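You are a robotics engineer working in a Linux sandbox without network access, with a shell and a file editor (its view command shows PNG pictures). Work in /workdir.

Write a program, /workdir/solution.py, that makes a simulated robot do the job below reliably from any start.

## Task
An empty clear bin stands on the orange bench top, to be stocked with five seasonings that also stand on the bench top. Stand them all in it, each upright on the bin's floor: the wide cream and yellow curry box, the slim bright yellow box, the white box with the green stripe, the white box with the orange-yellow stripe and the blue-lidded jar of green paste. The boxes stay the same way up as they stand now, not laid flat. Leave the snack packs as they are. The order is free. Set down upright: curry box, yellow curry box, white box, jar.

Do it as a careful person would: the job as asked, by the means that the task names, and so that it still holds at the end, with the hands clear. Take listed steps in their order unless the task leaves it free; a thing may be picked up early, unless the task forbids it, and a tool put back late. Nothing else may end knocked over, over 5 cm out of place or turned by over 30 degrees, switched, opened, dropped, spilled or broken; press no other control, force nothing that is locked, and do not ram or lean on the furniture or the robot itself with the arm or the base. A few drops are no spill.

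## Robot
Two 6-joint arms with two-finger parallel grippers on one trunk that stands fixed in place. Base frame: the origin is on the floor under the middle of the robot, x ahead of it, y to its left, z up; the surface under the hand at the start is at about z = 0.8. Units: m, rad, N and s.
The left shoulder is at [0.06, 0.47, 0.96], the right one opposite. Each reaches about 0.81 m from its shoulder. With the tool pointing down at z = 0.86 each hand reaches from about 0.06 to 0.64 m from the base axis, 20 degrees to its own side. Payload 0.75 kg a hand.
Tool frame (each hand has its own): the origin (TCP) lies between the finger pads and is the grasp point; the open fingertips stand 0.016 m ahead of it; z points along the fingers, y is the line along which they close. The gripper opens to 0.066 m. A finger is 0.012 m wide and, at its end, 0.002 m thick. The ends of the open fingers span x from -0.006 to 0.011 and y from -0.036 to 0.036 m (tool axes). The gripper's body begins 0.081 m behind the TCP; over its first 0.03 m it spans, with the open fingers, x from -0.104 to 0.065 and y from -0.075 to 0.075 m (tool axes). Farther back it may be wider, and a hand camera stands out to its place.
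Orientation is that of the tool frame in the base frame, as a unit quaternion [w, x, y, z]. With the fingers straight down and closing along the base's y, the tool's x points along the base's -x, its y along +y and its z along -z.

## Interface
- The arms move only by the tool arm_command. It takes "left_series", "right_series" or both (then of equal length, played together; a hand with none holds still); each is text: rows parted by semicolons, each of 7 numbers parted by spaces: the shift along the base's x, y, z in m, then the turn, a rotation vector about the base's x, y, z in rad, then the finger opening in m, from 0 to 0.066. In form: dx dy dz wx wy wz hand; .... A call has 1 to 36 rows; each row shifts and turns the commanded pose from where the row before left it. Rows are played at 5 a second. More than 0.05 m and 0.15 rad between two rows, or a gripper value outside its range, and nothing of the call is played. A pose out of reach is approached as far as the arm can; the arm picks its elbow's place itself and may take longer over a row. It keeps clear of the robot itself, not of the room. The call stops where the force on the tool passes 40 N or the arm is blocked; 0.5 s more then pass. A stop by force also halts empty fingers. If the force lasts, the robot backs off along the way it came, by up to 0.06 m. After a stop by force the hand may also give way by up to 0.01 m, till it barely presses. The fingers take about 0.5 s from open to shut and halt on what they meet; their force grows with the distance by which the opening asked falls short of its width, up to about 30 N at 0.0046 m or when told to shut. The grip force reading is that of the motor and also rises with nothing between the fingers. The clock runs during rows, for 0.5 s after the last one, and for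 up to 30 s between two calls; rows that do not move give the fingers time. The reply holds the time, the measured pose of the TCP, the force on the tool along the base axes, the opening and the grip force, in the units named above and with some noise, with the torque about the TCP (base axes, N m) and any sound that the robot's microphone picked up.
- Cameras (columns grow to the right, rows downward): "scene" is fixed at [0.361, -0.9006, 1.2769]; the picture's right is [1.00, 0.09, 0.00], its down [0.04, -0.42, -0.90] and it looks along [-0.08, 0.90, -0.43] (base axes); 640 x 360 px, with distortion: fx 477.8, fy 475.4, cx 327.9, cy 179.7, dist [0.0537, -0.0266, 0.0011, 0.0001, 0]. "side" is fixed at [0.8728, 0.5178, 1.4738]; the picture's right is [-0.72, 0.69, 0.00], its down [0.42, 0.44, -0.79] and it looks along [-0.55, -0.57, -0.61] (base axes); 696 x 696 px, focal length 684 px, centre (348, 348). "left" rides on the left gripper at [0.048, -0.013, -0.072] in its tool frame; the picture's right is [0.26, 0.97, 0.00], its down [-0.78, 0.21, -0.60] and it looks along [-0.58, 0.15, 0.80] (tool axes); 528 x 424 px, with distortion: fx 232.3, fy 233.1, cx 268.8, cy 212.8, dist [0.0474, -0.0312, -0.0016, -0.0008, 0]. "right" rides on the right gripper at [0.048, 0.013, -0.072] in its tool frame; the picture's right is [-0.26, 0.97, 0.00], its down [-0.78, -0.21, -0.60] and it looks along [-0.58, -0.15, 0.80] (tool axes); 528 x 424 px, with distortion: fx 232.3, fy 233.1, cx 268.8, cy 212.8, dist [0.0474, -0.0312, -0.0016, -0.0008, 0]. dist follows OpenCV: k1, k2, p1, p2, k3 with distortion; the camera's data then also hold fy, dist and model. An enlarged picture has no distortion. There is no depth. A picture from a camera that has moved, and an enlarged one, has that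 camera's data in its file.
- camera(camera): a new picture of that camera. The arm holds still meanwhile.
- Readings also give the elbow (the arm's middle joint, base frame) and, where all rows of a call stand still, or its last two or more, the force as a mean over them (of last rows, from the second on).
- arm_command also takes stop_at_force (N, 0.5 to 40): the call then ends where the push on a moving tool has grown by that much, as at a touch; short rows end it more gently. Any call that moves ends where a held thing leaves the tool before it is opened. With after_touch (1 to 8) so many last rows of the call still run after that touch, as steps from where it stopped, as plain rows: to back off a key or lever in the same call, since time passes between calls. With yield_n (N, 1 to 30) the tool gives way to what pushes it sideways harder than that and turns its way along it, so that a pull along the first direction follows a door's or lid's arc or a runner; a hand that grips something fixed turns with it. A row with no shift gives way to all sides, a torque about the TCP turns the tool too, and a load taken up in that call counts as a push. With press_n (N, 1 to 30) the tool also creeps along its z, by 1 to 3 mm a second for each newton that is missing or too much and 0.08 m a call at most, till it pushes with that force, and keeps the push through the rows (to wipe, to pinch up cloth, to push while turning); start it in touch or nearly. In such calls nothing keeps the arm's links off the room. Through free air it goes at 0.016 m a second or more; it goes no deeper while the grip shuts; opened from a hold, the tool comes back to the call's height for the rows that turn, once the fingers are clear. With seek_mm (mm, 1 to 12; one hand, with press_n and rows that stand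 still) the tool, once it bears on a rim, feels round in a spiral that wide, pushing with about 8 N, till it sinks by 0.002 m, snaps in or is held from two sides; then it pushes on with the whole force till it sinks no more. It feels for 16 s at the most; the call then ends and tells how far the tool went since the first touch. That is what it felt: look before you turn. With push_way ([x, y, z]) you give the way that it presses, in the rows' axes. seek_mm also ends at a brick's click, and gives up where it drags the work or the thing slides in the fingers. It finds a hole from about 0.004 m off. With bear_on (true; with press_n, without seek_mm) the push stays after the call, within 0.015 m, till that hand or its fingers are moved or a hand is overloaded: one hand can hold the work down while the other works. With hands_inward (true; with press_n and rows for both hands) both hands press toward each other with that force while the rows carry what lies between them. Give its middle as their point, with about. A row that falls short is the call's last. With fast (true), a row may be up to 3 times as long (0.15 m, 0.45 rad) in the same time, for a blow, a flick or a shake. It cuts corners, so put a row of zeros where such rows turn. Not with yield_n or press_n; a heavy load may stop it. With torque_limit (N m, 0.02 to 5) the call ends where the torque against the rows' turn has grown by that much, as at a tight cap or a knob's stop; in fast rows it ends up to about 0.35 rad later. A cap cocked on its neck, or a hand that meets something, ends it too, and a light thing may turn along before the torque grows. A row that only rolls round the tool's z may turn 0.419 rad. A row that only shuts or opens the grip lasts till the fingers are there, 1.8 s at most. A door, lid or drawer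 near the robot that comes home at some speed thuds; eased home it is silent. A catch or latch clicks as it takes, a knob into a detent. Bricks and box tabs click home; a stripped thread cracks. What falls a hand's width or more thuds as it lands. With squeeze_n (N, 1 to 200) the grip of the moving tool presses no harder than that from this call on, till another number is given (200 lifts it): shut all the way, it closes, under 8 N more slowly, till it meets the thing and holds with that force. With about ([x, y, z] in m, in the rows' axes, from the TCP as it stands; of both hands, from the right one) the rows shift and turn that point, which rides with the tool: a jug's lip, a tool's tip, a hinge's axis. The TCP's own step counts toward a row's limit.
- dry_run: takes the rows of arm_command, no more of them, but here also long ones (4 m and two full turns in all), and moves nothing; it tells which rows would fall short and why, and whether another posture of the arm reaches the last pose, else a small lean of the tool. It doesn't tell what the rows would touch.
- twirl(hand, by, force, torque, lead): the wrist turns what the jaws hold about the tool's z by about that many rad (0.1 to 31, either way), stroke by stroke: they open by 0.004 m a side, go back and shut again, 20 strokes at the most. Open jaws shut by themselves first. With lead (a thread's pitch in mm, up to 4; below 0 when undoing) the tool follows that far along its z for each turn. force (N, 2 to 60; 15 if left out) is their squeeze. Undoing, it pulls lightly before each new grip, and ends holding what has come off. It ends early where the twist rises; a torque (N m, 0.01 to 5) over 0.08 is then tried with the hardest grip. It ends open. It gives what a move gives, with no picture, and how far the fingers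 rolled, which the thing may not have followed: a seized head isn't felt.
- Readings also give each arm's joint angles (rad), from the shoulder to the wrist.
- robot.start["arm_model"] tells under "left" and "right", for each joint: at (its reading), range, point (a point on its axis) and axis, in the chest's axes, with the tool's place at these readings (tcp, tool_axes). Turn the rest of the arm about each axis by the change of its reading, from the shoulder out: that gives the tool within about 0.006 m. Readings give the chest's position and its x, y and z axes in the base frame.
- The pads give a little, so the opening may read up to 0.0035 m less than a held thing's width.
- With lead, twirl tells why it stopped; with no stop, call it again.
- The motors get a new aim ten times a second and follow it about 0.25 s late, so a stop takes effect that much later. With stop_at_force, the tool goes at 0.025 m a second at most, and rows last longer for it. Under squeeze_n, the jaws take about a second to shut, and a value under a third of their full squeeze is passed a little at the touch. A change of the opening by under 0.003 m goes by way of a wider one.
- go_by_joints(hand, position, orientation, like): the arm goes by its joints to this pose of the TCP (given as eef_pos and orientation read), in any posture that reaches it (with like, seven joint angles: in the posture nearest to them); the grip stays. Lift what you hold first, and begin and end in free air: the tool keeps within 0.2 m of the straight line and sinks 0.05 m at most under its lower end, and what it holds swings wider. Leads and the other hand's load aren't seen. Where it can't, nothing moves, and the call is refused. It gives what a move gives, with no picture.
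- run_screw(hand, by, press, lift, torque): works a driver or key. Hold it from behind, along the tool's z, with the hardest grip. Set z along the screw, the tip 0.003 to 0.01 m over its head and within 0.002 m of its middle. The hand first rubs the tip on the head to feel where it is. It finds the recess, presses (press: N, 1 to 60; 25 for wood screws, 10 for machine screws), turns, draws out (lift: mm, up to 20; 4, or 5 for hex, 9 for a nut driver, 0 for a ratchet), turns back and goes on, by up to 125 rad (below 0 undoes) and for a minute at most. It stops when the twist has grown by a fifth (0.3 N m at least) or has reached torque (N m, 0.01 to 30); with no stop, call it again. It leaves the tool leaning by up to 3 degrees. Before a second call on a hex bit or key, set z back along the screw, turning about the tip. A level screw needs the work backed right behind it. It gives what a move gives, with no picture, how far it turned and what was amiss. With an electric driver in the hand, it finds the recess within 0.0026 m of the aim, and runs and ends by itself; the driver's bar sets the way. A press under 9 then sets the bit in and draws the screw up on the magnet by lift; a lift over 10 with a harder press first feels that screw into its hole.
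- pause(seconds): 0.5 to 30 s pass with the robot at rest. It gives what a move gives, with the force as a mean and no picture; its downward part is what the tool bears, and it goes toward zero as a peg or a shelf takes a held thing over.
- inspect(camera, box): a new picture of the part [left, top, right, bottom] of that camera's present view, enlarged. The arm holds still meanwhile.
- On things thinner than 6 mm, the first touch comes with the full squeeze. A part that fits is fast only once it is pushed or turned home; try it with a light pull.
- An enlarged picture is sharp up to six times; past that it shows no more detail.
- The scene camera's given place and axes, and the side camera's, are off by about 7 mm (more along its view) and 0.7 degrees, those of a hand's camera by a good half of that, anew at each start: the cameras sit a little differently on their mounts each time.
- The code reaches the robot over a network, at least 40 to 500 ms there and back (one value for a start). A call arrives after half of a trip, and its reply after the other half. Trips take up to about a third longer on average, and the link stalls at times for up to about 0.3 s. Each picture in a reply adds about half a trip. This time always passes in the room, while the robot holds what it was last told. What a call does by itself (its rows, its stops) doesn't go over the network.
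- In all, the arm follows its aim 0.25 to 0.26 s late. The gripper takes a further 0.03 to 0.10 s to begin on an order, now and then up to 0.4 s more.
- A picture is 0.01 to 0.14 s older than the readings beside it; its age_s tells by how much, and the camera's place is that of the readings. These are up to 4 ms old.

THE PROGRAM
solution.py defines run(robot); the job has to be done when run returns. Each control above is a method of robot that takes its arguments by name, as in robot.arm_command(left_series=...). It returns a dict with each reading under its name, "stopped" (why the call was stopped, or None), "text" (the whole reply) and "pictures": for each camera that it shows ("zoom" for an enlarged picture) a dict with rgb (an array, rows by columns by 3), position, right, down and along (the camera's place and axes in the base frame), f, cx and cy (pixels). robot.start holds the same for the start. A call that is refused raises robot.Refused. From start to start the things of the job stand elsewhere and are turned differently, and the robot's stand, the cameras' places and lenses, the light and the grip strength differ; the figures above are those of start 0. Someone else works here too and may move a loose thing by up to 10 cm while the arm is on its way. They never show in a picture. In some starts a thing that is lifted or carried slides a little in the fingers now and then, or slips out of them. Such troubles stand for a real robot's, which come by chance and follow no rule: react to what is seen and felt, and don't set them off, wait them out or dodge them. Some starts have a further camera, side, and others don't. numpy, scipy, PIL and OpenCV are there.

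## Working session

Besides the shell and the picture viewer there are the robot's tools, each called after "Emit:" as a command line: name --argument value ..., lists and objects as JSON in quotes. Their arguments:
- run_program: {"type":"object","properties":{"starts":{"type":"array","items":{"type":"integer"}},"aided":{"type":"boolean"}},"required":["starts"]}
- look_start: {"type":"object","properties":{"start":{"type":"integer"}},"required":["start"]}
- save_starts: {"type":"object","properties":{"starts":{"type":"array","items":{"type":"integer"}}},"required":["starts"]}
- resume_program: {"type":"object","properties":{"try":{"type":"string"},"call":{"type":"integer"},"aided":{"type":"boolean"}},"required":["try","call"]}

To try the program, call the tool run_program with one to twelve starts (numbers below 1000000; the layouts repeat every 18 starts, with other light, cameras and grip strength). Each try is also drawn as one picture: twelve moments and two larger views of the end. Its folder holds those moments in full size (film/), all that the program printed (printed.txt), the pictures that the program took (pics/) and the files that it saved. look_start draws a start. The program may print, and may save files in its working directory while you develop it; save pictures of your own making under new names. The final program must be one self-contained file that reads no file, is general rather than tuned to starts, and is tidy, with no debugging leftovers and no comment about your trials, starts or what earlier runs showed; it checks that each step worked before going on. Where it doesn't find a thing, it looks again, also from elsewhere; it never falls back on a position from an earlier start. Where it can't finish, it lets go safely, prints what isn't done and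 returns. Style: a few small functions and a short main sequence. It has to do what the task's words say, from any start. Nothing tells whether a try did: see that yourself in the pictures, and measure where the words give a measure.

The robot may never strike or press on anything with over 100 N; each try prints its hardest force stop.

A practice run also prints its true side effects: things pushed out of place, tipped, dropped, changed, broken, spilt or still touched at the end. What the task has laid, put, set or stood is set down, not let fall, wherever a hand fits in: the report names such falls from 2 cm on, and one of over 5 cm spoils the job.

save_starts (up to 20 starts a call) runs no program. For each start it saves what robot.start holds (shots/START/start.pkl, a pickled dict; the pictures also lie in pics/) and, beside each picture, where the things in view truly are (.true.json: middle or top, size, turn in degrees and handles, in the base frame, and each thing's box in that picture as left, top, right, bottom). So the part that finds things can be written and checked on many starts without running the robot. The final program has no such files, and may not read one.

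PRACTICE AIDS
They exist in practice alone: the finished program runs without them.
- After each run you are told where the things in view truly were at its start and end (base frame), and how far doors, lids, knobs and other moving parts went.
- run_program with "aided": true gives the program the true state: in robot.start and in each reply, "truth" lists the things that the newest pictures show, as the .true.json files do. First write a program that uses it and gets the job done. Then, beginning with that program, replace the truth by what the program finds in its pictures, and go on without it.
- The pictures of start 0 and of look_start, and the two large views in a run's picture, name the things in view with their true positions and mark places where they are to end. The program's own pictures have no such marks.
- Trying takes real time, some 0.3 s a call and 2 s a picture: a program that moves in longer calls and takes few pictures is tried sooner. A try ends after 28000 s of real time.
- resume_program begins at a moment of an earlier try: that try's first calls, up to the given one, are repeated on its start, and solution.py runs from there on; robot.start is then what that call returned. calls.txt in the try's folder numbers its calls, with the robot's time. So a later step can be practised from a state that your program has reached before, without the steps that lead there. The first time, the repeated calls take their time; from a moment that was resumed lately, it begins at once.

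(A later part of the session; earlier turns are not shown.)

```bash
cd /workdir; cat dev/p2_arm.py
```

```text
# ---------------------------------------------------------------- the arms

UPPER_ARM, FOREARM, WRIST_TO_TCP = 0.306, 0.3, 0.2
REACH = 0.575                            # shoulder to wrist, with the elbow still a little bent
PRESS = 5                                # N, enough to seat a thing that hangs askew in the fingers


class Interrupted(Exception):
    """A step could not be finished as it was planned."""


def tool_rot(heading, lean):
    """Fingers down, leaning ahead along the heading and closing across it."""
    return turn_z(heading) * Rot.from_euler("y", np.pi - lean)


class Hand:
    """One arm: its readings, the errors between them and its true pose, and its moves."""

    def __init__(self, robot, name, slot):
        self.robot, self.name, self.slot = robot, name, np.array(slot)
        self.errors, self.camera_shift = np.zeros(len(slot)), np.zeros(3)
        self.colour_gains = white_balance(robot.start["pictures"][name]["rgb"])
        self.side = 1 if name == "left" else -1
        self.model = robot.start["arm_model"][name]
        self.held, self.grip, self.way_back = None, None, None
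        self.opening, self.reach = OPEN, REACH
        self.read(robot.start)

    def read(self, reply):
        """Take in a reply. error_map gives the tool's turn and shift per unit of each error:
        six joint offsets, a shift of the base, and a turn and a shift of the tool."""
        self.read_pos = np.array(reply[self.name + "_eef_pos"])
        self.read_rot = Rot.from_quat(np.roll(reply[self.name + "_orientation"], -1))
        self.gap = reply[self.name + "_finger_gap"]
        turns = np.subtract(reply[self.name + "_joint angles"], self.model["at"])
        rot, shift, axes, points = np.eye(3), np.zeros(3), [], []
        for axis, point, turn in zip(self.model["axis"], self.model["point"], turns):
            if any(axis):
                axes.append(rot @ axis)
                points.append(rot @ point + shift)
                step = Rot.from_rotvec(np.multiply(axis, turn)).as_matrix()
                rot, shift = rot @ step, shift + rot @ (point - step @ point)
        levers = rot @ self.model["tcp"] + shift - np.array(points)
        self.error_map = np.c_[np.r_[np.transpose(axes), np.cross(axes, levers).T], np.eye(6)[:, 3:],
                               np.kron(np.eye(2), self.read_rot.as_matrix())]
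        if self.held:
            self.carry_along()

    def look(self):
        return View(self, self.robot.camera(camera=self.name)["pictures"][self.name])

    def carry_along(self):
        """Put the held thing where the grip has it."""
        (pos, rot), (offset, turn) = self.pose, grip_pose(self.held, self.grip, np.zeros(3), self.grip.turn)
        self.held.rot = rot * turn.inv()
        self.held.pos = pos - self.held.rot.apply(offset)

    @property
    def pose(self):
        error = self.error_map @ self.errors
        return self.read_pos + error[3:], Rot.from_rotvec(error[:3]) * self.read_rot

    @property
    def shoulder(self):
        return self.robot.start["chest position"] + self.errors[6:9] + self.model["point"][1]

    def azimuth(self, pos):
        return np.arctan2((pos - self.shoulder)[..., 1], (pos - self.shoulder)[..., 0])

    def stretch(self, pos, rot):
        return np.linalg.norm(pos - rot.apply(WRIST_TO_TCP * UP) - self.shoulder, axis=-1)

    def strain(self, pos, rot):
        """A cost for tool poses near the limits of the arm, or so far that it has to lean the tool."""
        wrist = pos - rot.apply(WRIST_TO_TCP * UP)
        stretch = self.stretch(pos, rot)
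        bend = (stretch ** 2 + FOREARM ** 2 - UPPER_ARM ** 2) / (2 * stretch * FOREARM)
        dip = np.arccos(np.minimum(bend, 1)) - np.arcsin((wrist - self.shoulder)[..., 2] / stretch)
        forearm = Rot.from_euler("ZY", np.stack([self.azimuth(wrist), dip], -1))
        twist, pitch, roll = (forearm.inv() * rot * Rot.from_euler("y", -np.pi / 2)).as_euler("XYX").T
        excess = [0.85 * ramp(stretch, 0.55, REACH), (0.28 - stretch) / 0.09, (0.7 - pitch) / 0.35,
                  (pitch - 1.8) / 0.25, (abs(twist) - 1.0) / 0.8, (abs(roll) - 1.6) / 1.2]
        return (np.maximum(excess, 0) ** 3).sum(0) + np.maximum(stretch - REACH, 0) / 0.014

    def within_reach(self, pos, rot):
        """The pose, leaned away from the shoulder as far as it takes, about a held thing's foot."""
        hang = UP * (self.held.size[2] - self.grip.depth if self.held else 0)
        axis = turn_z(self.azimuth(pos)).apply([0, -1, 0])
        leans = Rot.from_rotvec(np.outer(np.arange(0, 0.8, 0.01), axis))
        spots, rots = pos - hang + leans.apply(hang), leans * rot
        best = int(np.maximum(self.stretch(spots, rots), self.reach).argmin())
        return spots[best], rots[best]

    def between(self, start, end, shares):
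        """Poses along a straight line, with the heading going the way that the wrist can roll."""
        angles = []
        for pos, rot in (start, end):
            euler = (rot * tool_rot(0, 0).inv()).as_euler("ZYX")
            euler[0] -= 2 * np.pi * np.round((euler[0] - self.azimuth(pos)) / (2 * np.pi))
            angles.append(euler)
        return [(start[0] + share * (end[0] - start[0]),
                 Rot.from_euler("ZYX", angles[0] + share * (angles[1] - angles[0])) * tool_rot(0, 0))
                for share in shares]

    def play(self, rows, **options):
        """Play the rows; False if they were stopped."""
        text = ";".join(" ".join(f"{value:.5f}" for value in (*row, self.opening)) for row in rows)
        reply = self.robot.arm_command(**{self.name + "_series": text}, **options)
        self.read(reply)
        if self.held and self.gap < grip_width(self.held, self.grip) - 0.012:
            thing, self.held = self.held, None
            thing.fallen = True
            raise Interrupted(f"the {thing.name} slipped out")
        if reply["stopped"]:
            self.reach = max(self.reach - 0.005, 0.55)      # a stretched arm's friction reads as force
            if np.sum(rows, axis=0)[2] < -0.008:
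                raise Interrupted("the hand was stopped on its way down")
        return not reply["stopped"]

    def set_opening(self, opening, lift=0.0):
        self.opening = opening
        self.play(np.tile([0, 0, lift / 3, 0, 0, 0], (3, 1)))

    def rows_to(self, pos, rot, pace=0.03):
        """Rows that shift and turn the command by what the true pose lacks of this one."""
        now_pos, now_rot = self.pose
        shift, turn = pos - now_pos, (rot * now_rot.inv()).as_rotvec()
        count = 1 + int(max(np.linalg.norm(shift) / pace, np.linalg.norm(turn) / (4 * pace)))
        return [np.r_[shift, turn] / count] * count

    def move(self, pos, rot, leg=0.1, tolerance=0.006, pace=0.03):
        """Go there leg by leg, making up after each for what the soft joints lag or sag."""
        start = self.pose
        turn = sum((b[1] * a[1].inv()).magnitude() for a, b in
                   itertools.pairwise(self.between(start, (pos, rot), (0, 0.5, 1))))
        count = 1 + int(max(np.linalg.norm(pos - start[0]) / leg, turn / 0.8))
        for way in self.between(start, (pos, rot), np.arange(1, count + 1) / count):
            pos, rot = self.within_reach(*way)
            self.play(self.rows_to(pos, rot, pace))
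        for _ in range(6):
            now_pos, now_rot = self.pose
            if max(np.linalg.norm(pos - now_pos), 0.1 * (rot * now_rot.inv()).magnitude()) < tolerance:
                break
            self.play(self.rows_to(pos, rot, pace))

    def lower(self, pos, rot):
        """Creep straight down toward pos till the held thing bears; how far above pos that is."""
        for _ in range(14):
            height = self.pose[0][2]
            aim_pos, aim_rot = self.within_reach(np.r_[pos[:2], max(height - 0.025, pos[2])], rot)
            rows = self.rows_to(np.r_[aim_pos[:2], height], aim_rot, pace=0.003)[:24]
            rows += [np.zeros(6)] * (14 - len(rows))
            if self.play(rows, press_n=PRESS, push_way=[0, 0, -1]) and height - self.pose[0][2] < 0.0025:
                break
        return self.pose[0][2] - pos[2]

    def rise(self, height):
        pos, rot = self.pose
        if pos[2] < height - 0.005:
            self.move(np.r_[pos[:2], height], rot, leg=0.05, tolerance=0.012)

    def travel(self, pos, rot, height):
        """Go there without passing under that height on the way."""
        self.rise(height)
        high = not self.held and min(pos[2], self.pose[0][2]) > height + 0.06
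        self.move(np.r_[pos[:2], max(pos[2], height)], rot, *((0.4, 0.03) if high else (0.14, 0.008)))
        if pos[2] < height:
            self.move(pos, rot, leg=0.04)


# ---------------------------------------------------------------- planning

Grip = namedtuple("Grip", "lean depth back turn")     # TCP under the top and behind the middle
Move = namedtuple("Move", "thing hand grip spot heading cost")
Options = namedtuple("Options", "moves costs spots yaws points")


def grips_of(thing):
    """The jar is held by its lid, a slim box across either side, a wide box across its thickness."""
    leans = np.radians([0, 10, 20, 30, 40, 50])
    if thing.kind == "jar":
        choices = leans, [LID_HEIGHT / 2], [0], [0]
    elif thing.size[0] < OPEN:
        choices = leans, (0.038, 0.026, 0.014), [0], (0, np.pi / 2)
    else:
        choices = leans[:4], (0.036, 0.028, 0.02, 0.012), (0, 0.01, 0.02), [0]
    return [Grip(*grip) for grip in itertools.product(*choices)]


def grip_width(thing, grip):
    return 2 * LID_RADIUS if thing.kind == "jar" else thing.size[0 if grip.turn else 1]


def grip_opening(thing, grip):
    return min(OPEN, grip_width(thing, grip) + 0.024)


def grip_pose(thing, grip, foot, heading):
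    """The tool's pose when it holds the thing standing on that foot point."""
    offset = turn_z(heading).apply([-grip.back, 0, thing.size[2] - grip.depth])
    return foot + offset, tool_rot(heading, grip.lean)


def gripper_points(opening):
    """Points on the outside of the fingers, their rail and the two cameras, in the tool's frame."""
    points = []
    for z, half_width, thickness in ((0.016, 0.008, 0.003), (0, 0.012, 0.011), (-0.016, 0.017, 0.019),
                                     (-0.034, 0.022, 0.028), (-0.055, 0.028, 0.034)):
        points += itertools.product(0.002 + np.array([-1, 0, 1]) * half_width,
                                    np.array([-1, 1]) * (opening / 2 + thickness), [z])
    points += itertools.product((-0.034, 0, 0.034), np.linspace(-0.075, 0.075, 7), [-0.081])
    points += itertools.product((-0.104, -0.08, -0.056), (-0.024, 0, 0.024), [-0.085])
    points += itertools.product([0.05], (-0.024, 0, 0.024), [-0.068])
    points += itertools.product([0.066], (-0.024, 0, 0.024), [-0.08])
    return np.array(points)


def foot_points(thing):
    if thing.kind == "jar":
        return np.vstack([circle(thing.size[0] / 2, 12), np.zeros(3)])
    grid = itertools.product(np.linspace(-0.5, 0.5, 2 + int(thing.size[0] / 0.025)), (-0.5, 0.5), [0])
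    return np.array(list(grid)) * thing.size


def distance_to(points, thing, foot, yaw):
    """From points to the thing standing there; below zero inside it."""
    local = (points - foot) @ turn_z(yaw).as_matrix()
    (x, y, z), (length, thickness, height) = np.moveaxis(local, -1, 0), thing.size
    if thing.kind == "jar":
        aside = np.hypot(x, y) - length / 2
    else:
        aside = corner_distance(abs(x) - length / 2, abs(y) - thickness / 2)
    return corner_distance(aside, z - height)


def corner_distance(a, b):
    return np.where((a > 0) & (b > 0), np.hypot(a, b), np.maximum(a, b))


def crowding(clearance):
    """A cost for passing close to something."""
    return np.maximum((0.023 - clearance) / 0.015, 0) ** 3


def clearance(world, points, inside, others):
    """The least distance from each set of points to the bin's walls and the other things."""
    aside = world.depth_in_bin(points) * (1 if inside else -1) - 0.003
    distances = [corner_distance(aside, points[..., 2] - BENCH - BIN_SIZE[2])]
    distances += [distance_to(points, other, other.pos, other.yaw) for other in others]
    return np.min(distances, axis=(0, -1))


def reach_cost(hand, thing, pos, rot):
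    """The strain at a grip pose, and a cost for having to lean the thing to lift it over the rim."""
    lifted = pos + (BIN_SIZE[2] + 0.03) * UP
    return hand.strain(pos, rot) + np.maximum((hand.stretch(lifted, rot) - REACH) / 0.055, 0) ** 2


def best_pick(world, thing, hand, grip, others):
    """The cost and the heading of the best way to take the thing with this grip."""
    count = 12 if thing.kind == "jar" else 2
    headings = thing.yaw + grip.turn + np.arange(count) * 2 * np.pi / count
    pos, rot = grip_pose(thing, grip, thing.pos, headings)
    points = pos[:, None] + gripper_points(grip_opening(thing, grip)) @ rot.inv().as_matrix()
    room = clearance(world, points, world.depth_in_bin(thing.pos) > 0, others)
    costs = reach_cost(hand, thing, pos, rot) + 0.5 * crowding(room) + 9 * (room < 0)
    costs += 0.02 * (1 - np.cos(headings - hand.azimuth(pos))) + ramp(points[..., 0].max(1), 0.72, 0.8)
    return costs.min(), headings[costs.argmin()]


def placed_points(thing, grip, heading):
    """Points of the gripper and of the thing that it sets down, from that thing's foot."""
    pos, rot = grip_pose(thing, grip, np.zeros(3), heading)
    return np.vstack([pos + rot.apply(gripper_points(grip_opening(thing, grip))),
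                      turn_z(heading - grip.turn).apply(foot_points(thing))])


def moves_for(world, thing, others, picks, limit):
    """For each spot and heading in the bin, the cheapest of the picks that can put the thing there."""
    grid = itertools.product(np.arange(-7, 8) * 0.012, np.arange(-8, 9) * 0.0125, [FLOOR - BENCH])
    spots = world.bin.pos + world.bin.rot.apply(list(grid))
    inside = [other for other in others if world.depth_in_bin(other.pos) > -0.12]
    moves, count = [], 8 if thing.kind == "jar" else 4
    for heading in world.bin.yaw + np.arange(count) * 2 * np.pi / count:
        best, limits = {}, np.full(len(spots), limit + picks[0][2] if picks else 0)
        for hand, grip, pick_cost in picks:
            costs = pick_cost + reach_cost(hand, thing, *grip_pose(thing, grip, spots, heading))
            useful = np.flatnonzero(costs < limits)
            points = spots[useful, None] + placed_points(thing, grip, heading)
            room = clearance(world, points, True, inside)
            for i, cost in zip(useful, costs[useful] + crowding(room) + 9 * (room < 0.002)):
                if cost < limits[i]:
                    best[i], limits[i] = Move(thing, hand, grip, spots[i], heading, cost), cost
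        moves += best.values()
    return moves


def picks_for(world, thing, others):
    picks = []
    for hand, grip in itertools.product(world.hands, grips_of(thing)):
        cost, _ = best_pick(world, thing, hand, grip, others)
        cost += 0.3 * grip.lean ** 2 + 1200 * grip.back ** 2 + 0.03 * grip.turn
        cost += 0 if thing.kind == "jar" else 900 * (0.04 - grip.depth) ** 2       # room for it to slide
        cost += 0.25 * sum((old.lean, old.turn) == (grip.lean, grip.turn) for old in thing.tried)
        if cost < 6:
            picks.append((hand, grip, cost))
    return sorted(picks, key=lambda pick: pick[2])


def options_for(world, thing, others, picks):
    moves = moves_for(world, thing, others, picks, 2.5) or moves_for(world, thing, others, picks, 5.0)
    points = functools.cache(functools.partial(placed_points, thing))
    return Options(moves, np.array([m.cost for m in moves]), np.array([m.spot for m in moves]),
                   np.array([m.heading - m.grip.turn for m in moves]),
                   np.array([m.spot + points(m.grip, m.heading) for m in moves]))


def arrange(levels):
    """One of the options for each thing in turn, so that all together cost least."""

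    @functools.cache
    def clash(level, other, index):
        """What each option of a level costs in room, beside that option of another."""
        rows = {level: slice(None), other: [index]}
        (early, i), (late, j) = ((levels[k], rows[k]) for k in sorted(rows))
        room = distance_to(late.points[j], early.moves[0].thing, early.spots[i, None], early.yaws[i])
        return crowding(room.min(1))

    best, best_total, random = None, np.inf, np.random.default_rng(0)
    for _ in range(150):
        chosen = {}
        for scatter, (level, options) in itertools.product((12, 0, 0), list(enumerate(levels))):
            costs = options.costs + sum(clash(level, *pair) for pair in chosen.items() if pair[0] != level)
            chosen[level] = int((costs + scatter * options.spots @ random.normal(size=3)).argmin())
        total = sum(levels[k].costs[i] + sum(clash(k, other, chosen[other])[i] for other in range(k))
                    for k, i in chosen.items())
        if total < best_total:
            best, best_total = [levels[k].moves[i] for k, i in chosen.items()], total
    return best


def plan(world, todo, holder=None):
    """A move into the bin for the first of these things that leaves the rest room, or None."""
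    levels = []
    for i, thing in enumerate(todo):
        others = [t for t in world.standing() if t not in todo[:i + 1] and t is not world.bin]
        picks = [(holder, holder.grip, 0)] if holder and i == 0 else picks_for(world, thing, others)
        options = options_for(world, thing, others, picks)
        if options.moves:
            levels.append(options)
        elif i == 0:
            return None
    return arrange(levels)[0]
```

```bash
cd /workdir; cat dev/p3_job.py; for s in 188 16 50 9; do echo "#### $s"; grep -E "SLID|held|== |PRINT|in hand" runs/019_start$s/log.txt | cut -c1-150; done
```

```text
# ---------------------------------------------------------------- the job

TRAVEL_HEIGHT = BENCH + 0.19
SLIDE = 0.042                            # how far a thing may have slid down and still be held
MOST_GRIPS, MOST_ROUNDS = 5, 40          # of one thing; of the whole job


def park(hand):
    spot = np.array([0.22, 0.42 * hand.side, 1.18])
    if np.linalg.norm(hand.pose[0] - spot) > 0.04:
        hand.travel(spot, tool_rot(0, 0), TRAVEL_HEIGHT)


def make_way(world, hand):
    park(world.hands[hand is world.hands[0]])


def look_at(world, hand, target, distance, swing=0.0):
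    """A picture of that spot from about that far, with the tool leaning no more than it has to."""
    leans = np.arange(0.1, 0.9, 0.05)
    rots = turn_z(hand.azimuth(target) + swing) * Rot.from_euler("y", (np.pi - leans)[:, None])
    spots = target - rots.apply([0.03 - 0.25 * distance, 0, distance])
    best = int((hand.strain(spots, rots) + 0.2 * leans).argmin())
    make_way(world, hand)
    hand.travel(spots[best], rots[best], TRAVEL_HEIGHT)
    return hand.look()


def survey_spots(hand):
    """Spots to look at that cover the hand's half of the bench."""
    spots = ((0.32, 0.38), (0.53, 0.36), (0.48, 0.1), (0.3, 0.14))
    return [np.array([x, y * hand.side, BENCH]) for x, y in spots]


def survey(world):
    """Look over the bench with both hands, and measure where their cameras sit."""
    for hand in world.hands:
        views = [hand.look()] + [look_at(world, hand, spot, 0.4) for spot in survey_spots(hand)]
        hand.camera_shift = find_camera_shift(views)
        for view in views[1:]:
            world.observe(view)


def confirm(world, thing, hands):
    """Look at the thing from several sides till a picture shows it standing; else it is lost."""
    spot = thing.pos
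    nearest, *rest = sorted(hands, key=lambda hand: np.linalg.norm(spot - hand.shoulder))
    hands = [nearest] + [hand for hand in rest if np.linalg.norm(spot - hand.shoulder) < 0.72]
    for hand, swing in itertools.product(hands, (0, 0.8, -0.8)):
        if thing in world.observe(look_at(world, hand, spot, 0.25 + thing.size[1] / 2, swing)):
            return True
    thing.lose()
    return False


def look_over(world):
    """Confirm what may have moved; then look for what is lost, from more and more places."""
    for thing in world.things:
        if thing in world.standing() and not thing.seen_by:
            confirm(world, thing, world.hands)
    for swing, hand in itertools.product((0.6, -0.6, 0), world.hands):
        for spot in survey_spots(hand):
            if all(thing.pos is not None or thing.sought for thing in world.things):
                return
            world.observe(look_at(world, hand, spot, 0.36, swing))
    for thing in world.things:
        thing.sought = True


def take(world, move):
    """Come up to the thing, looking at it on the way, and grip it."""
    thing, hand, grip = move.thing, move.hand, move.grip
    others = [t for t in world.standing() if t not in (thing, world.bin)]
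    turn = best_pick(world, thing, hand, grip, others)[1] - thing.yaw

    def short_of_grip(distance):
        pos, rot = grip_pose(thing, grip, thing.pos, thing.yaw + turn)
        return pos - rot.apply(distance * UP), rot

    def check():
        before = thing.pos, thing.yaw
        if (thing not in world.observe(hand.look()) or np.linalg.norm(thing.pos - before[0]) > 0.025
                or np.cos(thing.yaw - before[1]) < 0.96):
            raise Interrupted(f"the {thing.name} is not where it was")

    thing.tried.append(grip)
    make_way(world, hand)
    hand.opening = grip_opening(thing, grip)
    hand.travel(*short_of_grip(grip.depth + 0.11), TRAVEL_HEIGHT)
    check()
    hand.move(*short_of_grip((grip.depth + 0.03) / np.cos(grip.lean)), leg=0.04, tolerance=0.003)
    check()
    hand.move(*short_of_grip(0), leg=0.025, tolerance=0.002, pace=0.012)
    hand.set_opening(0)
    if abs(hand.gap - grip_width(thing, grip) + 0.002) > 0.006:
        raise Interrupted(f"the fingers missed the {thing.name}")
    lean = -(hand.pose[1] * tool_rot(0, 0).inv()).as_euler("ZYX")[1]
    hand.held, hand.grip = thing, grip._replace(lean=lean)
    hand.way_back = Move(thing, hand, hand.grip, thing.pos, thing.yaw + turn, 0)
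    hand.carry_along()


def carry_height(world, hand):
    """The height of the TCP at which the held thing clears all others, even after a slide."""
    tallest = max(other.size[2] for other in world.goods if other is not hand.held)
    return FLOOR + tallest + SLIDE + hand.held.size[2] - hand.grip.depth


def lift(world, hand):
    """Raise the held thing, and look on the way up that it still sits between the pads."""
    pos, rot = hand.pose
    for height in np.linspace(pos[2], carry_height(world, hand), 5)[1:]:
        hand.move(np.r_[pos[:2], height], rot, tolerance=0.04)
        if hand.look().shows_slid(hand.held, hand.grip.depth + 0.002):
            raise Interrupted(f"the {hand.held.name} slid to the fingertips")


def set_down(world, move):
    """Carry the held thing over everything to its spot, stand it there and let go of it."""
    thing, hand = move.thing, move.hand
    pos, rot = grip_pose(thing, move.grip, move.spot, move.heading)
    away, turn = (move.spot - thing.pos)[:2], move.heading - move.grip.turn - thing.yaw
    if np.linalg.norm(away) > 0.025 or np.cos(turn) < 0.96:
        height = carry_height(world, hand)
        hand.travel(np.r_[pos[:2], height], rot, height)
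    if hand.lower(pos, rot) > SLIDE and move is not hand.way_back:
        raise Interrupted(f"the {thing.name} did not get down to the floor")
    hand.held, thing.fallen = None, False
    world.put(thing, *thing.pos[:2], thing.yaw)
    hand.set_opening(grip_opening(thing, move.grip), lift=0.01)       # the lift takes the push back
    withdraw(hand)
    for other in world.standing():
        if np.linalg.norm(other.pos - thing.pos) < 0.2:
            other.seen_by.clear()
    world.observe(hand.look())


def withdraw(hand):
    """If the empty fingers are down among the things, lift them out and draw them back."""
    if hand.opening == 0:
        hand.set_opening(OPEN)
    pos, rot = hand.pose
    if pos[2] < TRAVEL_HEIGHT - 0.04:
        hand.move(pos + 0.045 * UP, rot, leg=0.025, tolerance=0.012, pace=0.015)
        hand.move(pos - rot.apply(0.14 * UP), rot)


def free(world, hand):
    """Stand what the hand still holds back where it was, and draw the hand back."""
    if hand.held:
        set_down(world, hand.way_back)
    withdraw(hand)


def waiting(world):
    """The things still to be stocked; first any that fell into the bin and may be in the way."""
    things = [thing for thing in world.goods
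              if thing.pos is not None and not world.stocked(thing) and len(thing.tried) < MOST_GRIPS]
    return sorted(things, key=lambda thing: world.depth_in_bin(thing.pos) < 0)


def stock_next(world):
    """One round: look, and put one more thing into the bin. False once no more can be done."""
    for hand in world.hands:
        free(world, hand)
    look_over(world)
    if world.bin.pos is None:
        return False
    todo = waiting(world)
    while todo and not (move := plan(world, todo)):
        todo.pop(0)
    if not todo:
        return False
    if move.hand not in world.bin.seen_by:
        confirm(world, world.bin, [move.hand])
        return True
    take(world, move)
    todo = [thing for thing in todo if thing.pos is not None]
    move = plan(world, todo, move.hand) or move.hand.way_back
    lift(world, move.hand)
    set_down(world, move)
    return True


def finish(world, hand):
    free(world, hand)
    park(hand)


def attempt(step, world, *args):
    """Run a step. If it is interrupted, say why; the next one begins with a new look."""
    try:
        return step(world, *args)
    except (Interrupted, world.robot.Refused) as reason:
        print("Step given up:", reason)
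        DBG(*[hand.look() for hand in world.hands])
        world.doubt()
        return True


def run(robot):
    world = World(robot)
    attempt(survey, world)
    for _ in range(MOST_ROUNDS):
        if not attempt(stock_next, world):
            break
    for hand in world.hands:
        attempt(finish, world, hand)
    left = [thing.name for thing in world.goods if not world.stocked(thing)]
    print("Not set down in the bin: " + ", ".join(left) if left else "All five stand in the bin.")
#### 188
== take 
      in hand cu(4,-5,21,0)
      in hand cu(4,-5,20,-1)
held #51 cu(4,-5,19,-1) [20.3 12.   0. ]
SLID curry box slid 20 0.9 0.41
PRINT Step given up: the curry box slid to the fingertips
held #52 cu(4,-5,19,-1) [20.3 12.   0. ]
== set_down 
      in hand cu(4,-3,21,0 T3)
      in hand cu(5,-4,21,0)
      in hand cu(4,-4,21,0)
== let_go cu(4,-4,21,0) res [ 1.1 -0.5 20.3]
== confirm fi
== confirm se
== confirm ja
== take 
      in hand cu(3,-4,0,0)
      in hand cu(3,-3,0,-1 T2)
held #87 cu(3,-3,-1,-1 T2) [10.1 20.  10. ]
SLID curry box slid 0 0.03 0.8
      in hand cu(23,-43,89,3 T4)
PRINT Step given up: the curry box slipped out
== confirm cu
== confirm fi
== confirm se
== confirm bi
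== confirm bi
== take 
      in hand cu(4,-3,0,-1)
      in hand cu(5,-4,20,-1)
held #126 cu(5,-4,19,-1) [30.2 12.  10. ]
SLID curry box slid 19 0.87 0.37
PRINT Step given up: the curry box slid to the fingertips
held #127 cu(5,-4,19,-1) [30.2 12.  10. ]
== set_down 
      in hand cu(6,-5,21,-1)
== let_go cu(6,-5,21,-1) res [ 6.2 -3.8 19.9]
== confirm fi
== confirm se
== confirm ja
== confirm bi
== confirm bi
== take 
      in hand cu(5,-3,1,0)
      in hand cu(4,-4,0,0 T2)
held #169 cu(4,-4,0,0 T2) [20.3 12.   0. ]
SLID curry box slid 0 0.05 0.8
      in hand cu(4,-4,1,0)
held #171 cu(4,-4,0,0) [20.3 12.   0. ]
SLID curry box slid 1 0.22 0.8
      in hand cu(3,-4,0,-1)
held #173 cu(3,-4,0,-1) [20.3 12.   0. ]
SLID curry box slid 1 0.22 0.81
      in hand cu(4,-4,7,-1)
held #175 cu(4,-4,7,-1) [20.3 12.   0. ]
SLID curry box slid 4 0.52 0.82
== set_down 
      in hand cu(3,-4,6,0 T3)
      in hand cu(2,-4,5,-1 T7)
      in hand cu(2,-4,5,-1 T5)
      in hand cu(3,-4,5,-1 T2)
      in hand cu(3,-4,4,-1 T2)
      in hand cu(4,-4,4,-1)
      in hand cu(3,-4,4,-1)
== let_go cu(3,-4,4,-1) res [ 0.9 -1.   5. ]
== confirm bi
== take 
      in hand fi(-2,-3,46,-1)
      in hand fi(-1,-4,46,-1)
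held #214 fi(-1,-4,46,-1) [ 0.5 36.   0. ]
SLID first white box slid 42 0.82 0.3
PRINT Step given up: the first white box slid to the fingertips
held #216 fi(-1,-4,46,-1) [ 0.5 36.   0. ]
== set_down 
      in hand fi(-4,-4,46,-1 T3)
      in hand fi(-2,-5,46,0)
      in hand fi(-1,-4,46,0)
== let_go fi(-1,-4,46,0) res [-0.1  0.  45.4]
== confirm cu
== take 
      in hand fi(0,-5,-1,0)
      in hand fi(0,-4,-1,0 T2)
held #243 fi(0,-4,-2,0 T2) [10. 36.  0.]
SLID first white box slid 1 0.06 0.67
      in hand fi(-4,-6,84,3)
PRINT Step given up: the first white box slipped out
== confirm cu
== confirm fi
== confirm se
== take 
      in hand fi(-1,-6,0,-1)
      in hand fi(-1,-5,0,-1 T2)
held #272 fi(-1,-5,0,-1 T2) [ 0.1 36.   0. ]
SLID first white box slid 0 0.08 0.69
      in hand fi(-1,-5,0,-1)
held #274 fi(-1,-5,-1,-1) [ 0.1 36.   0. ]
SLID first white box slid 3 0.05 0.53
      in hand fi(0,-5,0,0)
held #276 fi(0,-4,-1,0) [ 0.1 36.   0. ]
SLID first white box slid 3 0.05 0.55
      in hand fi(-1,-5,0,-1)
held #278 fi(0,-5,-1,-1) [ 0.1 36.   0. ]
SLID first white box slid 1 0.05 0.63
== set_down 
      in hand fi(1,-5,5,0 T2)
      in hand fi(2,-5,5,0)
      in hand fi(3,-5,6,0 T3)
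      in hand fi(3,-5,5,0)
      in hand fi(3,-5,6,-1)
      in hand fi(3,-5,6,-1)
      in hand fi(3,-5,5,-1)
      in hand fi(3,-5,5,0)
== let_go fi(3,-5,5,0) res [-0.1 -0.8  6.1]
== confirm cu
== take 
      in hand se(-1,-6,45,0)
      in hand se(-1,-6,45,0)
held #315 se(-1,-6,45,0) [ 0.4 36.   0. ]
SLID second white box slid 45 0.83 0.4
PRINT Step given up: the second white box slid to the fingertips
held #317 se(-1,-7,44,0) [ 0.4 36.   0. ]
== set_down 
      in hand se(-2,-7,45,-1 T3)
      in hand se(-1,-6,45,0)
      in hand se(0,-6,44,0)
== let_go se(0,-6,44,0) res [ 1.3  0.3 44.8]
== confirm cu
== take 
      in hand se(0,-7,-2,-1)
      in hand se(0,-7,-1,-1 T3)
held #346 se(0,-7,-2,-1 T3) [ 0. 36.  0.]
SLID second white box slid 0 0.11 0.69
      in hand se(0,-7,-2,-1)
held #348 se(0,-7,-2,-1) [ 0. 36.  0.]
SLID second white box slid 3 0.05 0.53
      in hand se(0,-7,-1,-1)
held #350 se(0,-7,-2,-1) [ 0. 36.  0.]
SLID second white box slid 0 0.05 0.56
      in hand se(0,-6,-2,-1)
held #352 se(0,-6,-5,-1) [ 0. 36.  0.]
SLID second white box slid 0 0.05 0.59
== set_down 
      in hand se(1,-5,4,0)
      in hand se(2,-4,3,0)
      in hand se(1,-4,3,0)
      in hand se(1,-5,3,0)
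      in hand se(2,-4,4,-1)
      in hand se(1,-4,4,-1)
      in hand se(1,-3,4,0)
      in hand se(1,-4,4,0)
== let_go se(1,-4,4,0) res [0.5 0.7 4.2]
== confirm bi
== take 
      in hand sl(5,-2,34,0)
      in hand sl(5,-2,34,0)
held #393 sl(5,-2,33,0) [30.5 26.   0. ]
SLID slim yellow box slid 33 0.69 0.09
PRINT Step given up: the slim yellow box slid to the fingertips
held #394 sl(5,-1,32,0) [30.5 26.   0. ]
== set_down 
      in hand sl(4,-1,34,-1 T2)
      in hand sl(5,-1,34,-1)
== let_go sl(5,-1,34,-1) res [ 1.5 -1.  34. ]
== confirm cu
== confirm bi
== take 
      in hand sl(4,-3,0,0)
      in hand sl(4,-3,1,0 T3)
held #435 sl(4,-3,0,0 T3) [50.3 14.   0. ]
SLID slim yellow box slid 0 0.23 0.33
      in hand sl(4,-3,0,1)
held #437 sl(4,-3,-1,1) [50.3 14.   0. ]
SLID slim yellow box slid 35 0.28 0.24
      in hand sl(4,-3,1,0 T4)
held #439 sl(4,-3,0,0 T4) [50.3 14.   0. ]
SLID slim yellow box slid 27 0.41 0.2
PRINT Step given up: the slim yellow box slid to the fingertips
held #440 sl(4,-3,0,0 T4) [50.3 14.   0. ]
== set_down 
      in hand sl(3,-4,1,0 T3)
      in hand sl(4,-3,1,0)
      in hand sl(4,-2,1,0)
      in hand sl(4,-3,1,0)
      in hand sl(4,-3,1,0)
== let_go sl(4,-3,1,0) res [ 0.9 -1.7 -0.1]
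== confirm ja
== confirm bi
== confirm bi
== take 
      in hand sl(4,-2,0,0)
      in hand sl(5,-1,0,1 T2)
held #480 sl(4,-1,-1,1 T2) [30.5 26.   0. ]
SLID slim yellow box slid 3 0.19 0.78
      in hand sl(4,-2,0,0)
held #482 sl(4,-2,-1,0) [30.5 26.   0. ]
SLID slim yellow box slid 3 0.2 0.82
      in hand sl(5,-2,0,0)
held #484 sl(5,-2,-1,0) [30.5 26.   0. ]
SLID slim yellow box slid 3 0.16 0.74
      in hand sl(4,-2,1,1 T4)
held #486 sl(4,-2,0,1 T4) [30.5 26.   0. ]
SLID slim yellow box slid 3 0.14 0.82
== set_down 
      in hand sl(4,-5,-1,0 T5)
      in hand sl(2,-6,-1,0 T9)
      in hand sl(2,-6,-1,0 T6)
      in hand sl(2,-5,-2,0 T3)
      in hand sl(3,-5,-2,1 T2)
      in hand sl(3,-5,-1,0)
      in hand sl(3,-4,-2,1)
      in hand sl(3,-5,-2,1)
== let_go sl(3,-5,-2,1) res [ 0.4 -1.  -0.9]
== take 
      in hand ja(2,-1,14)
      in hand ja(2,-1,15)
held #518 ja(2,-1,14) [50.   7.5  0. ]
SLID jar slid 11 0.97 0.07
PRINT Step given up: the jar slid to the fingertips
held #519 ja(2,-1,14) [50.   7.5  0. ]
< truncated lines 433-594 >
...lid 31 1.0 0.08
PRINT Step given up: the slim yellow box slid to the fingertips
held #282 sl(0,-2,33,0) [29.9 26.   0. ]
== set_down 
      in hand sl(0,-2,33,0 T2)
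      in hand sl(0,-1,32,0)
== let_go sl(0,-1,32,0) res [ 0.5 -0.6 32.2]
== confirm cu
== confirm bi
== take 
      in hand sl(-1,-4,-1,-1)
      in hand sl(0,-4,-1,-1 T2)
held #316 sl(0,-4,-1,-1 T2) [39.7 14.   0. ]
SLID slim yellow box slid 34 0.09 0.05
      in hand sl(0,-4,0,-1)
held #318 sl(0,-4,-1,-1) [39.7 14.   0. ]
SLID slim yellow box slid 35 0.18 0.1
PRINT Step given up: the slim yellow box slid to the fingertips
held #319 sl(0,-4,-1,-1) [39.7 14.   0. ]
== set_down 
      in hand sl(0,-5,0,-1)
      in hand sl(0,-4,0,-1)
      in hand sl(0,-4,0,-1)
      in hand sl(0,-4,-1,-1)
== let_go sl(0,-4,-1,-1) res [ 0.6  0.3 -1.6]
== confirm cu
== confirm bi
== take 
      in hand sl(-2,-3,-1,0)
      in hand sl(-2,-3,0,1 T3)
held #358 sl(-2,-3,-1,1 T3) [29.9 14.   0. ]
SLID slim yellow box slid 0 0.12 0.23
      in hand sl(-1,-3,-1,1)
held #360 sl(-1,-3,-1,1) [29.9 14.   0. ]
SLID slim yellow box slid 0 0.2 0.22
      in hand sl(-2,-3,0,0)
held #362 sl(-2,-3,-2,1) [29.9 14.   0. ]
SLID slim yellow box slid 34 0.09 -0.02
PRINT Step given up: the slim yellow box slid to the fingertips
held #363 sl(-2,-3,-2,1) [29.9 14.   0. ]
== set_down 
      in hand sl(-1,-3,-1,0)
      in hand sl(-1,-3,0,1)
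      in hand sl(-1,-3,-1,0)
      in hand sl(-1,-4,-1,0)
      in hand sl(-1,-3,-1,0)
== let_go sl(-1,-3,-1,0) res [ 0.3 -1.4 -2. ]
== confirm bi
== confirm bi
== take 
      in hand sl(-1,-5,0,0)
      in hand sl(0,-4,0,0 T2)
held #398 sl(0,-4,-1,0 T2) [30.2 14.   0. ]
SLID slim yellow box slid 5 0.39 0.78
      in hand sl(0,-5,0,0)
held #400 sl(0,-5,0,0) [30.2 14.   0. ]
SLID slim yellow box slid 5 0.37 0.83
      in hand sl(0,-4,0,0)
held #402 sl(0,-4,0,0) [30.2 14.   0. ]
SLID slim yellow box slid 5 0.29 0.84
      in hand sl(0,-4,0,0)
held #404 sl(0,-4,0,0) [30.2 14.   0. ]
SLID slim yellow box slid 4 0.42 0.86
== set_down 
      in hand sl(-1,-4,1,0 T3)
      in hand sl(-2,-4,1,0)
      in hand sl(-4,-3,1,-1 T6)
      in hand sl(-3,-3,1,-1 T3)
      in hand sl(-3,-4,0,0)
      in hand sl(-4,-3,1,-1)
      in hand sl(-3,-3,0,0)
      in hand sl(-3,-4,0,-1)
== let_go sl(-3,-4,0,-1) res [ 1.1 -1.2  0.7]
== take 
      in hand ja(1,-3,12)
      in hand ja(2,-2,12)
held #439 ja(2,-2,12) [39.9  7.5  0. ]
SLID jar slid 11 0.93 0.77
PRINT Step given up: the jar slid to the fingertips
held #440 ja(1,-2,11) [39.9  7.5  0. ]
== set_down 
      in hand ja(1,-3,12 T3)
      in hand ja(3,-2,12)
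      in hand ja(2,-2,12)
== let_go ja(2,-2,12) res [ 0.6 -0.6 11.9]
== confirm cu
== confirm bi
== take 
      in hand ja(0,-2,0)
      in hand ja(0,-3,-1 T3)
held #474 ja(0,-3,-1 T3) [40.2  7.5  0. ]
SLID jar slid 0 0.11 0.21
      in hand ja(1,-2,0)
held #476 ja(1,-2,-1) [40.2  7.5  0. ]
SLID jar slid 0 0.04 0.5
      in hand ja(1,-2,0)
held #478 ja(1,-2,-1) [40.2  7.5  0. ]
SLID jar slid 0 0.06 0.52
      in hand ja(0,-2,0)
held #480 ja(0,-2,0) [40.2  7.5  0. ]
SLID jar slid 0 0.16 0.6
== set_down 
      in hand ja(0,-2,1)
      in hand ja(-1,-2,1)
      in hand ja(-2,-3,1)
      in hand ja(-3,-3,0 T4)
      in hand ja(-3,-3,1 T2)
      in hand ja(-3,-2,1)
      in hand ja(-4,-2,1)
      in hand ja(-3,-2,0)
      in hand ja(-4,-3,0)
== let_go ja(-4,-3,0) res [-0.1 -1.1  0.7]
PRINT All five stand in the bin.
#### 50
== take 
      in hand cu(3,0,27,1)
      in hand cu(3,-1,28,0)
held #39 cu(3,-1,27,0) [19.6 20.  10. ]
SLID curry box slid 27 0.96 0.71
PRINT Step given up: the curry box slid to the fingertips
held #40 cu(3,-1,27,0) [19.6 20.  10. ]
== set_down 
      in hand cu(3,1,27,1 T3)
      in hand cu(2,0,27,0)
      in hand cu(2,0,27,0)
== let_go cu(2,0,27,0) res [ 1.6  0.  26.4]
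== confirm fi
== take 
      in hand cu(3,1,0,1)
      in hand cu(4,0,0,1 T2)
held #69 cu(4,0,0,1 T2) [10. 28. 10.]
SLID curry box slid 0 0.02 0.86
      in hand cu(4,1,0,0)
held #71 cu(4,1,0,0) [10. 28. 10.]
SLID curry box slid 0 0.04 0.81
      in hand cu(5,0,1,0)
held #73 cu(5,0,0,0) [10. 28. 10.]
SLID curry box slid 0 0.03 0.83
      in hand cu(6,0,0,1)
held #75 cu(6,0,0,1) [10. 28. 10.]
SLID curry box slid 0 0.03 0.81
== set_down 
      in hand cu(5,1,0,1 T2)
      in hand cu(5,1,-2,1)
      in hand cu(5,2,-1,1)
      in hand cu(5,2,-2,1)
      in hand cu(4,2,-1,0)
      in hand cu(4,2,-2,0)
      in hand cu(3,2,-2,0)
== let_go cu(3,2,-2,0) res [ 0.6 -0.1 -0.5]
== confirm sl
== confirm bi
== take 
      in hand fi(4,1,30,0 T3)
      in hand fi(4,1,30,0 T2)
held #112 fi(4,1,30,0 T2) [10.1 20.  10. ]
SLID first white box slid 41 0.48 0.27
PRINT Step given up: the first white box slid to the fingertips
held #114 fi(4,1,30,0 T2) [10.1 20.  10. ]
== set_down 
      in hand fi(3,1,30,0 T6)
      in hand fi(4,1,30,-1 T3)
      in hand fi(5,1,30,-1 T3)
== let_go fi(5,1,30,-1 T3) res [-0.3  0.3 29.4]
== confirm sl
== take 
      in hand fi(4,3,-1,0)
      in hand fi(4,3,-1,0 T2)
held #141 fi(4,3,-1,0 T2) [20. 12.  0.]
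SLID first white box slid 4 0.03 0.42
      in hand fi(4,4,-1,0)
held #143 fi(4,4,-1,0) [20. 12.  0.]
SLID first white box slid 0 0.05 0.42
      in hand fi(4,5,-1,0)
held #145 fi(4,5,-1,0) [20. 12.  0.]
SLID first white box slid 0 0.05 0.5
      in hand fi(4,4,0,-1)
held #147 fi(4,4,-1,-1) [20. 12.  0.]
SLID first white box slid 3 0.05 0.45
== set_down 
      in hand fi(5,4,-1,0 T2)
      in hand fi(6,3,-2,0 T8)
      in hand fi(7,3,-2,-1 T8)
      in hand fi(6,3,-3,0 T4)
      in hand fi(6,3,-3,0)
      in hand fi(7,3,-3,-1)
      in hand fi(7,2,-3,-1)
== let_go fi(7,2,-3,-1) res [ 0.9  1.7 -2.5]
== confirm cu
== confirm bi
== take 
      in hand se(2,-1,46,-1)
      in hand se(2,-1,45,-1)
held #193 se(2,-1,45,-1) [ 0.1 36.   0. ]
SLID second white box slid 45 0.9 0.71
PRINT Step given up: the second white box slid to the fingertips
held #195 se(2,-1,45,-1) [ 0.1 36.   0. ]
== set_down 
      in hand se(1,-2,45,-1 T2)
      in hand se(2,-1,45,-1)
      in hand se(3,0,45,-1)
== let_go se(3,0,45,-1) res [ 0.7  0.  44.5]
== confirm ja
== take 
      in hand se(4,-1,3,0)
      in hand se(3,-1,3,0)
held #231 se(4,-1,3,0) [-0.4 36.   0. ]
SLID second white box slid 3 0.36 0.58
      in hand se(3,-1,2,0 T4)
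held #233 se(3,-1,2,0 T4) [-0.4 36.   0. ]
SLID second white box slid 3 0.37 0.55
      in hand se(3,0,7,0 T9)
held #235 se(3,0,8,0 T9) [-0.4 36.   0. ]
SLID second white box slid 7 0.18 0.58
      in hand se(2,0,8,0 T14)
held #237 se(2,0,8,0 T14) [-0.4 36.   0. ]
SLID second white box slid 6 0.14 0.68
== set_down 
      in hand se(4,0,7,0 T7)
      in hand se(5,1,6,-1 T4)
      in hand se(5,0,6,0 T3)
      in hand se(5,1,6,-1 T2)
      in hand se(5,1,7,-1 T4)
      in hand se(5,1,6,-1 T3)
      in hand se(6,1,6,-1)
      in hand se(6,1,6,-1)
      in hand se(6,0,6,-1)
      in hand se(7,0,6,-1)
      in hand se(6,0,6,-1)
== let_go se(6,0,6,-1) res [-0.   1.1  6.6]
== confirm bi
== take 
      in hand sl(2,1,47,0)
      in hand sl(3,1,47,0 T2)
held #277 sl(3,1,46,0 T2) [ 9.6 38.   0. ]
SLID slim yellow box slid 44 1.0 0.52
PRINT Step given up: the slim yellow box slid to the fingertips
held #278 sl(3,1,46,0 T2) [ 9.6 38.   0. ]
== set_down 
      in hand sl(2,1,47,0)
      in hand sl(2,1,48,0)
== let_go sl(2,1,48,0) res [ 0.5 -0.1 47.8]
== confirm ja
== take 
      in hand sl(2,1,-2,-1)
      in hand sl(2,2,-2,-1 T3)
held #304 sl(2,2,-3,-1 T3) [-0. 38.  0.]
SLID slim yellow box slid 6 0.07 0.28
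      in hand sl(2,1,-3,-1)
held #306 sl(2,1,-3,-1) [-0. 38.  0.]
SLID slim yellow box slid 6 0.11 0.28
      in hand sl(3,2,-3,-1)
held #308 sl(3,2,-4,-1) [-0. 38.  0.]
SLID slim yellow box slid 5 0.1 0.43
      in hand sl(3,1,-2,-1 T4)
held #310 sl(4,1,-3,-1 T4) [-0. 38.  0.]
SLID slim yellow box slid 5 0.1 0.4
== set_down 
      in hand sl(3,2,-1,-1 T3)
      in hand sl(2,1,-1,-1 T3)
      in hand sl(2,0,-1,-1)
      in hand sl(2,1,-2,-1)
      in hand sl(2,1,-1,-1)
      in hand sl(1,1,-1,-1)
      in hand sl(2,1,-1,-1)
      in hand sl(2,1,-1,-1)
== let_go sl(2,1,-1,-1) res [ 0.2 -0.5 -0.9]
== take 
      in hand ja(4,1,15)
      in hand ja(5,1,15)
held #341 ja(5,1,15) [29.8  7.5  0. ]
SLID jar slid 13 0.83 0.09
PRINT Step given up: the jar slid to the fingertips
held #342 ja(5,1,15) [29.8  7.5  0. ]
== set_down 
      in hand ja(4,1,15)
      in hand ja(5,1,15)
      in hand ja(5,1,15)
== let_go ja(5,1,15) res [ 1.2 -0.4 15.6]
== confirm cu
== take 
      in hand ja(3,3,-1)
      in hand ja(2,3,-1 T3)
held #369 ja(2,3,-1 T3) [39.9  7.5  0. ]
SLID jar slid 0 0.1 0.71
      in hand ja(4,3,-1)
held #371 ja(4,3,-1) [39.9  7.5  0. ]
SLID jar slid 0 0.07 0.58
      in hand ja(4,3,-1)
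held #373 ja(4,3,-1) [39.9  7.5  0. ]
SLID jar slid 0 0.1 0.64
      in hand ja(4,3,0)
held #375 ja(4,3,0) [39.9  7.5  0. ]
SLID jar slid 0 0.14 0.63
== set_down 
      in hand ja(4,1,-1 T2)
      in hand ja(5,0,0)
      in hand ja(4,0,-2)
      in hand ja(3,-1,-2 T5)
      in hand ja(3,0,-2 T2)
      in hand ja(2,-1,-2 T2)
      in hand ja(1,0,-3)
      in hand ja(2,-1,-2)
      in hand ja(2,-2,-3)
== let_go ja(2,-2,-3) res [-1.  -2.7 -1.7]
PRINT All five stand in the bin.
#### 9
== take 
      in hand cu(10,-2,45,0 T2)
      in hand cu(10,-2,45,0 T2)
held #39 cu(11,-2,44,0 T2) [-0.1 36.   0. ]
SLID curry box slid 41 0.98 0.77
PRINT Step given up: the curry box slid to the fingertips
held #40 cu(10,-2,44,0 T2) [-0.1 36.   0. ]
== set_down 
      in hand cu(8,-1,46,-1)
      in hand cu(9,-2,46,-1)
      in hand cu(9,-2,46,-1)
== let_go cu(9,-2,46,-1) res [ 0.4 -0.3 45.2]
== confirm fi
== confirm sl
== confirm bi
== confirm bi
== take 
      in hand cu(11,-2,-2,-2)
      in hand cu(11,-1,-1,-2 T2)
held #79 cu(11,-1,-2,-2 T2) [19.7 28.   0. ]
SLID curry box slid 0 -0.04 0.42
      in hand cu(12,0,-1,-1)
held #81 cu(12,0,-2,-1) [19.7 28.   0. ]
SLID curry box slid 0 -0.06 0.47
      in hand cu(12,1,-2,-1)
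held #83 cu(12,1,-2,-1) [19.7 28.   0. ]
SLID curry box slid 0 -0.04 0.51
      in hand cu(13,1,-1,-1)
held #85 cu(13,1,-2,-1) [19.7 28.   0. ]
SLID curry box slid 0 -0.03 0.57
== set_down 
      in hand cu(12,-1,-1,-1)
      in hand cu(12,-3,0,0)
      in hand cu(11,-4,1,0 T3)
      in hand cu(11,-4,0,0 T2)
      in hand cu(11,-4,0,-1)
      in hand cu(10,-6,0,0)
      in hand cu(10,-6,0,-1)
      in hand cu(10,-6,0,-1)
== let_go cu(10,-6,0,-1) res [ 1.4 -0.7 -0.3]
== confirm bi
== take 
      in hand fi(7,-1,46,-1)
      in hand fi(7,-1,46,0)
held #133 fi(8,-1,45,0) [ 0.4 36.   0. ]
SLID first white box slid 46 1.0 0.07
PRINT Step given up: the first white box slid to the fingertips
held #135 fi(7,-1,45,0) [ 0.4 36.   0. ]
== set_down 
      in hand fi(5,-1,46,-1 T2)
      in hand fi(7,-1,46,-1)
      in hand fi(7,-1,46,0)
== let_go fi(7,-1,46,0) res [ 0.7  0.3 45.2]
== confirm se
== confirm sl
== take 
      in hand fi(8,-1,0,-1)
      in hand fi(7,0,0,0 T2)
held #163 fi(7,0,0,0 T2) [10.1 20.   0. ]
SLID first white box slid 0 0.01 0.96
      in hand fi(7,-1,0,-1)
held #165 fi(7,-1,-2,-1) [10.1 20.   0. ]
SLID first white box slid 2 0.01 0.67
      in hand fi(8,-1,0,0)
held #167 fi(8,-1,0,0) [10.1 20.   0. ]
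SLID first white box slid 0 0.0 0.77
      in hand fi(7,-1,0,-1)
held #169 fi(7,-1,-1,-1) [10.1 20.   0. ]
SLID first white box slid 0 0.0 0.58
== set_down 
      in hand fi(8,0,0,0)
      in hand fi(9,0,-1,-1)
      in hand fi(10,-1,-1,0 T6)
      in hand fi(10,0,-1,0 T4)
      in hand fi(10,-1,0,0)
      in hand fi(10,-1,-1,0)
      in hand fi(9,-1,-1,0)
      in hand fi(10,-1,-1,-1)
== let_go fi(10,-1,-1,-1) res [ 0.1  0.9 -1.5]
== confirm bi
== take 
      in hand se(8,-4,45,-1)
      in hand se(9,-4,44,0)
held #208 se(9,-4,44,0) [ 0.5 36.   0. ]
SLID second white box slid 45 0.93 0.03
PRINT Step given up: the second white box slid to the fingertips
held #210 se(8,-4,44,-1) [ 0.5 36.   0. ]
== set_down 
      in hand se(7,-6,45,0 T3)
      in hand se(8,-4,45,-1)
== let_go se(8,-4,45,-1) res [ 1.   1.4 45.3]
== confirm cu
== confirm fi
== confirm ja
== take 
      in hand se(6,-5,-1,-1)
      in hand se(7,-5,-1,0 T2)
held #248 se(7,-5,-3,0 T2) [ 0.2 36.   0. ]
SLID second white box slid 3 0.04 0.62
      in hand se(7,-4,-1,0)
held #250 se(7,-4,-1,0) [ 0.2 36.   0. ]
SLID second white box slid 0 0.04 0.6
      in hand se(7,-5,-1,0)
held #252 se(7,-5,-2,0) [ 0.2 36.   0. ]
SLID second white box slid 0 0.03 0.66
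      in hand se(7,-6,-1,0)
held #254 se(7,-6,-2,0) [ 0.2 36.   0. ]
SLID second white box slid 0 0.03 0.75
== set_down 
      in hand se(8,-4,0,-1)
      in hand se(9,-2,0,0)
      in hand se(10,-1,0,0)
      in hand se(10,-1,0,0)
      in hand se(10,-1,1,-1)
      in hand se(10,-1,0,0)
      in hand se(10,-1,0,0)
      in hand se(10,-1,0,0)
== let_go se(10,-1,0,0) res [-0.7  0.4 -0.9]
== confirm bi
== take 
      in hand sl(11,-2,49,0)
      in hand sl(11,-3,49,0)
held #294 sl(11,-3,48,0) [ 9.6 38.   0. ]
SLID slim yellow box slid 46 1.0 0.21
PRINT Step given up: the slim yellow box slid to the fingertips
held #295 sl(11,-2,47,0) [ 9.6 38.   0. ]
== set_down 
      in hand sl(9,-2,48,0)
      in hand sl(11,-3,49,0)
== let_go sl(11,-3,49,0) res [ 1.3 -2.1 48.7]
== confirm se
== confirm bi
== take 
      in hand sl(9,-2,-1,0)
      in hand sl(10,-2,-2,0 T2)
held #330 sl(10,-2,-2,0 T2) [20.3 26.   0. ]
SLID slim yellow box slid 7 0.3 0.79
      in hand sl(10,-1,-1,0)
held #332 sl(10,-1,-1,0) [20.3 26.   0. ]
SLID slim yellow box slid 8 0.36 0.86
      in hand sl(10,-1,-2,0)
held #334 sl(10,-1,-2,0) [20.3 26.   0. ]
SLID slim yellow box slid 7 0.36 0.86
      in hand sl(11,-2,-1,0)
held #336 sl(11,-2,-2,0) [20.3 26.   0. ]
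SLID slim yellow box slid 8 0.36 0.86
== set_down 
      in hand sl(11,-1,0,0 T2)
      in hand sl(11,-1,1,0 T2)
      in hand sl(11,-1,2,1 T2)
      in hand sl(11,-2,2,0)
      in hand sl(10,-3,2,0)
      in hand sl(10,-3,2,0)
      in hand sl(10,-3,2,0)
      in hand sl(10,-3,2,0)
== let_go sl(10,-3,2,0) res [ 1.7 -0.8  0.4]
== take 
      in hand ja(10,-2,15)
      in hand ja(11,-1,15)
held #368 ja(10,-1,13) [0.3 7.5 0. ]
SLID jar slid 19 0.77 0.07
PRINT Step given up: the jar slid to the fingertips
held #369 ja(10,-1,13) [0.3 7.5 0. ]
== set_down 
      in hand ja(10,-2,15)
      in hand ja(11,-2,15)
== let_go ja(11,-2,15) res [ 0.2 -0.9 16.1]
== confirm fi
== confirm bi
== take 
      in hand ja(10,-2,-2)
      in hand ja(10,-2,-3 T3)
held #399 ja(10,-2,-3 T3) [9.9 7.5 0. ]
SLID jar slid 0 0.3 0.81
      in hand ja(10,-2,-2)
held #401 ja(11,-2,-3) [9.9 7.5 0. ]
SLID jar slid 0 0.29 0.75
      in hand ja(11,-2,-3)
held #403 ja(11,-2,-4) [9.9 7.5 0. ]
SLID jar slid 0 0.23 0.81
      in hand ja(11,-2,-3)
held #405 ja(11,-2,-3) [9.9 7.5 0. ]
SLID jar slid 0 0.25 0.84
== set_down 
      in hand ja(11,-3,-2)
      in hand ja(10,-4,0)
      in hand ja(9,-4,0)
      in hand ja(9,-4,0)
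      in hand ja(8,-5,0)
      in hand ja(8,-4,0)
      in hand ja(8,-5,1 T2)
      in hand ja(8,-6,1)
      in hand ja(8,-5,0)
== let_go ja(8,-5,0) res [-0.6 -0.2 -0.6]
PRINT All five stand in the bin.
```

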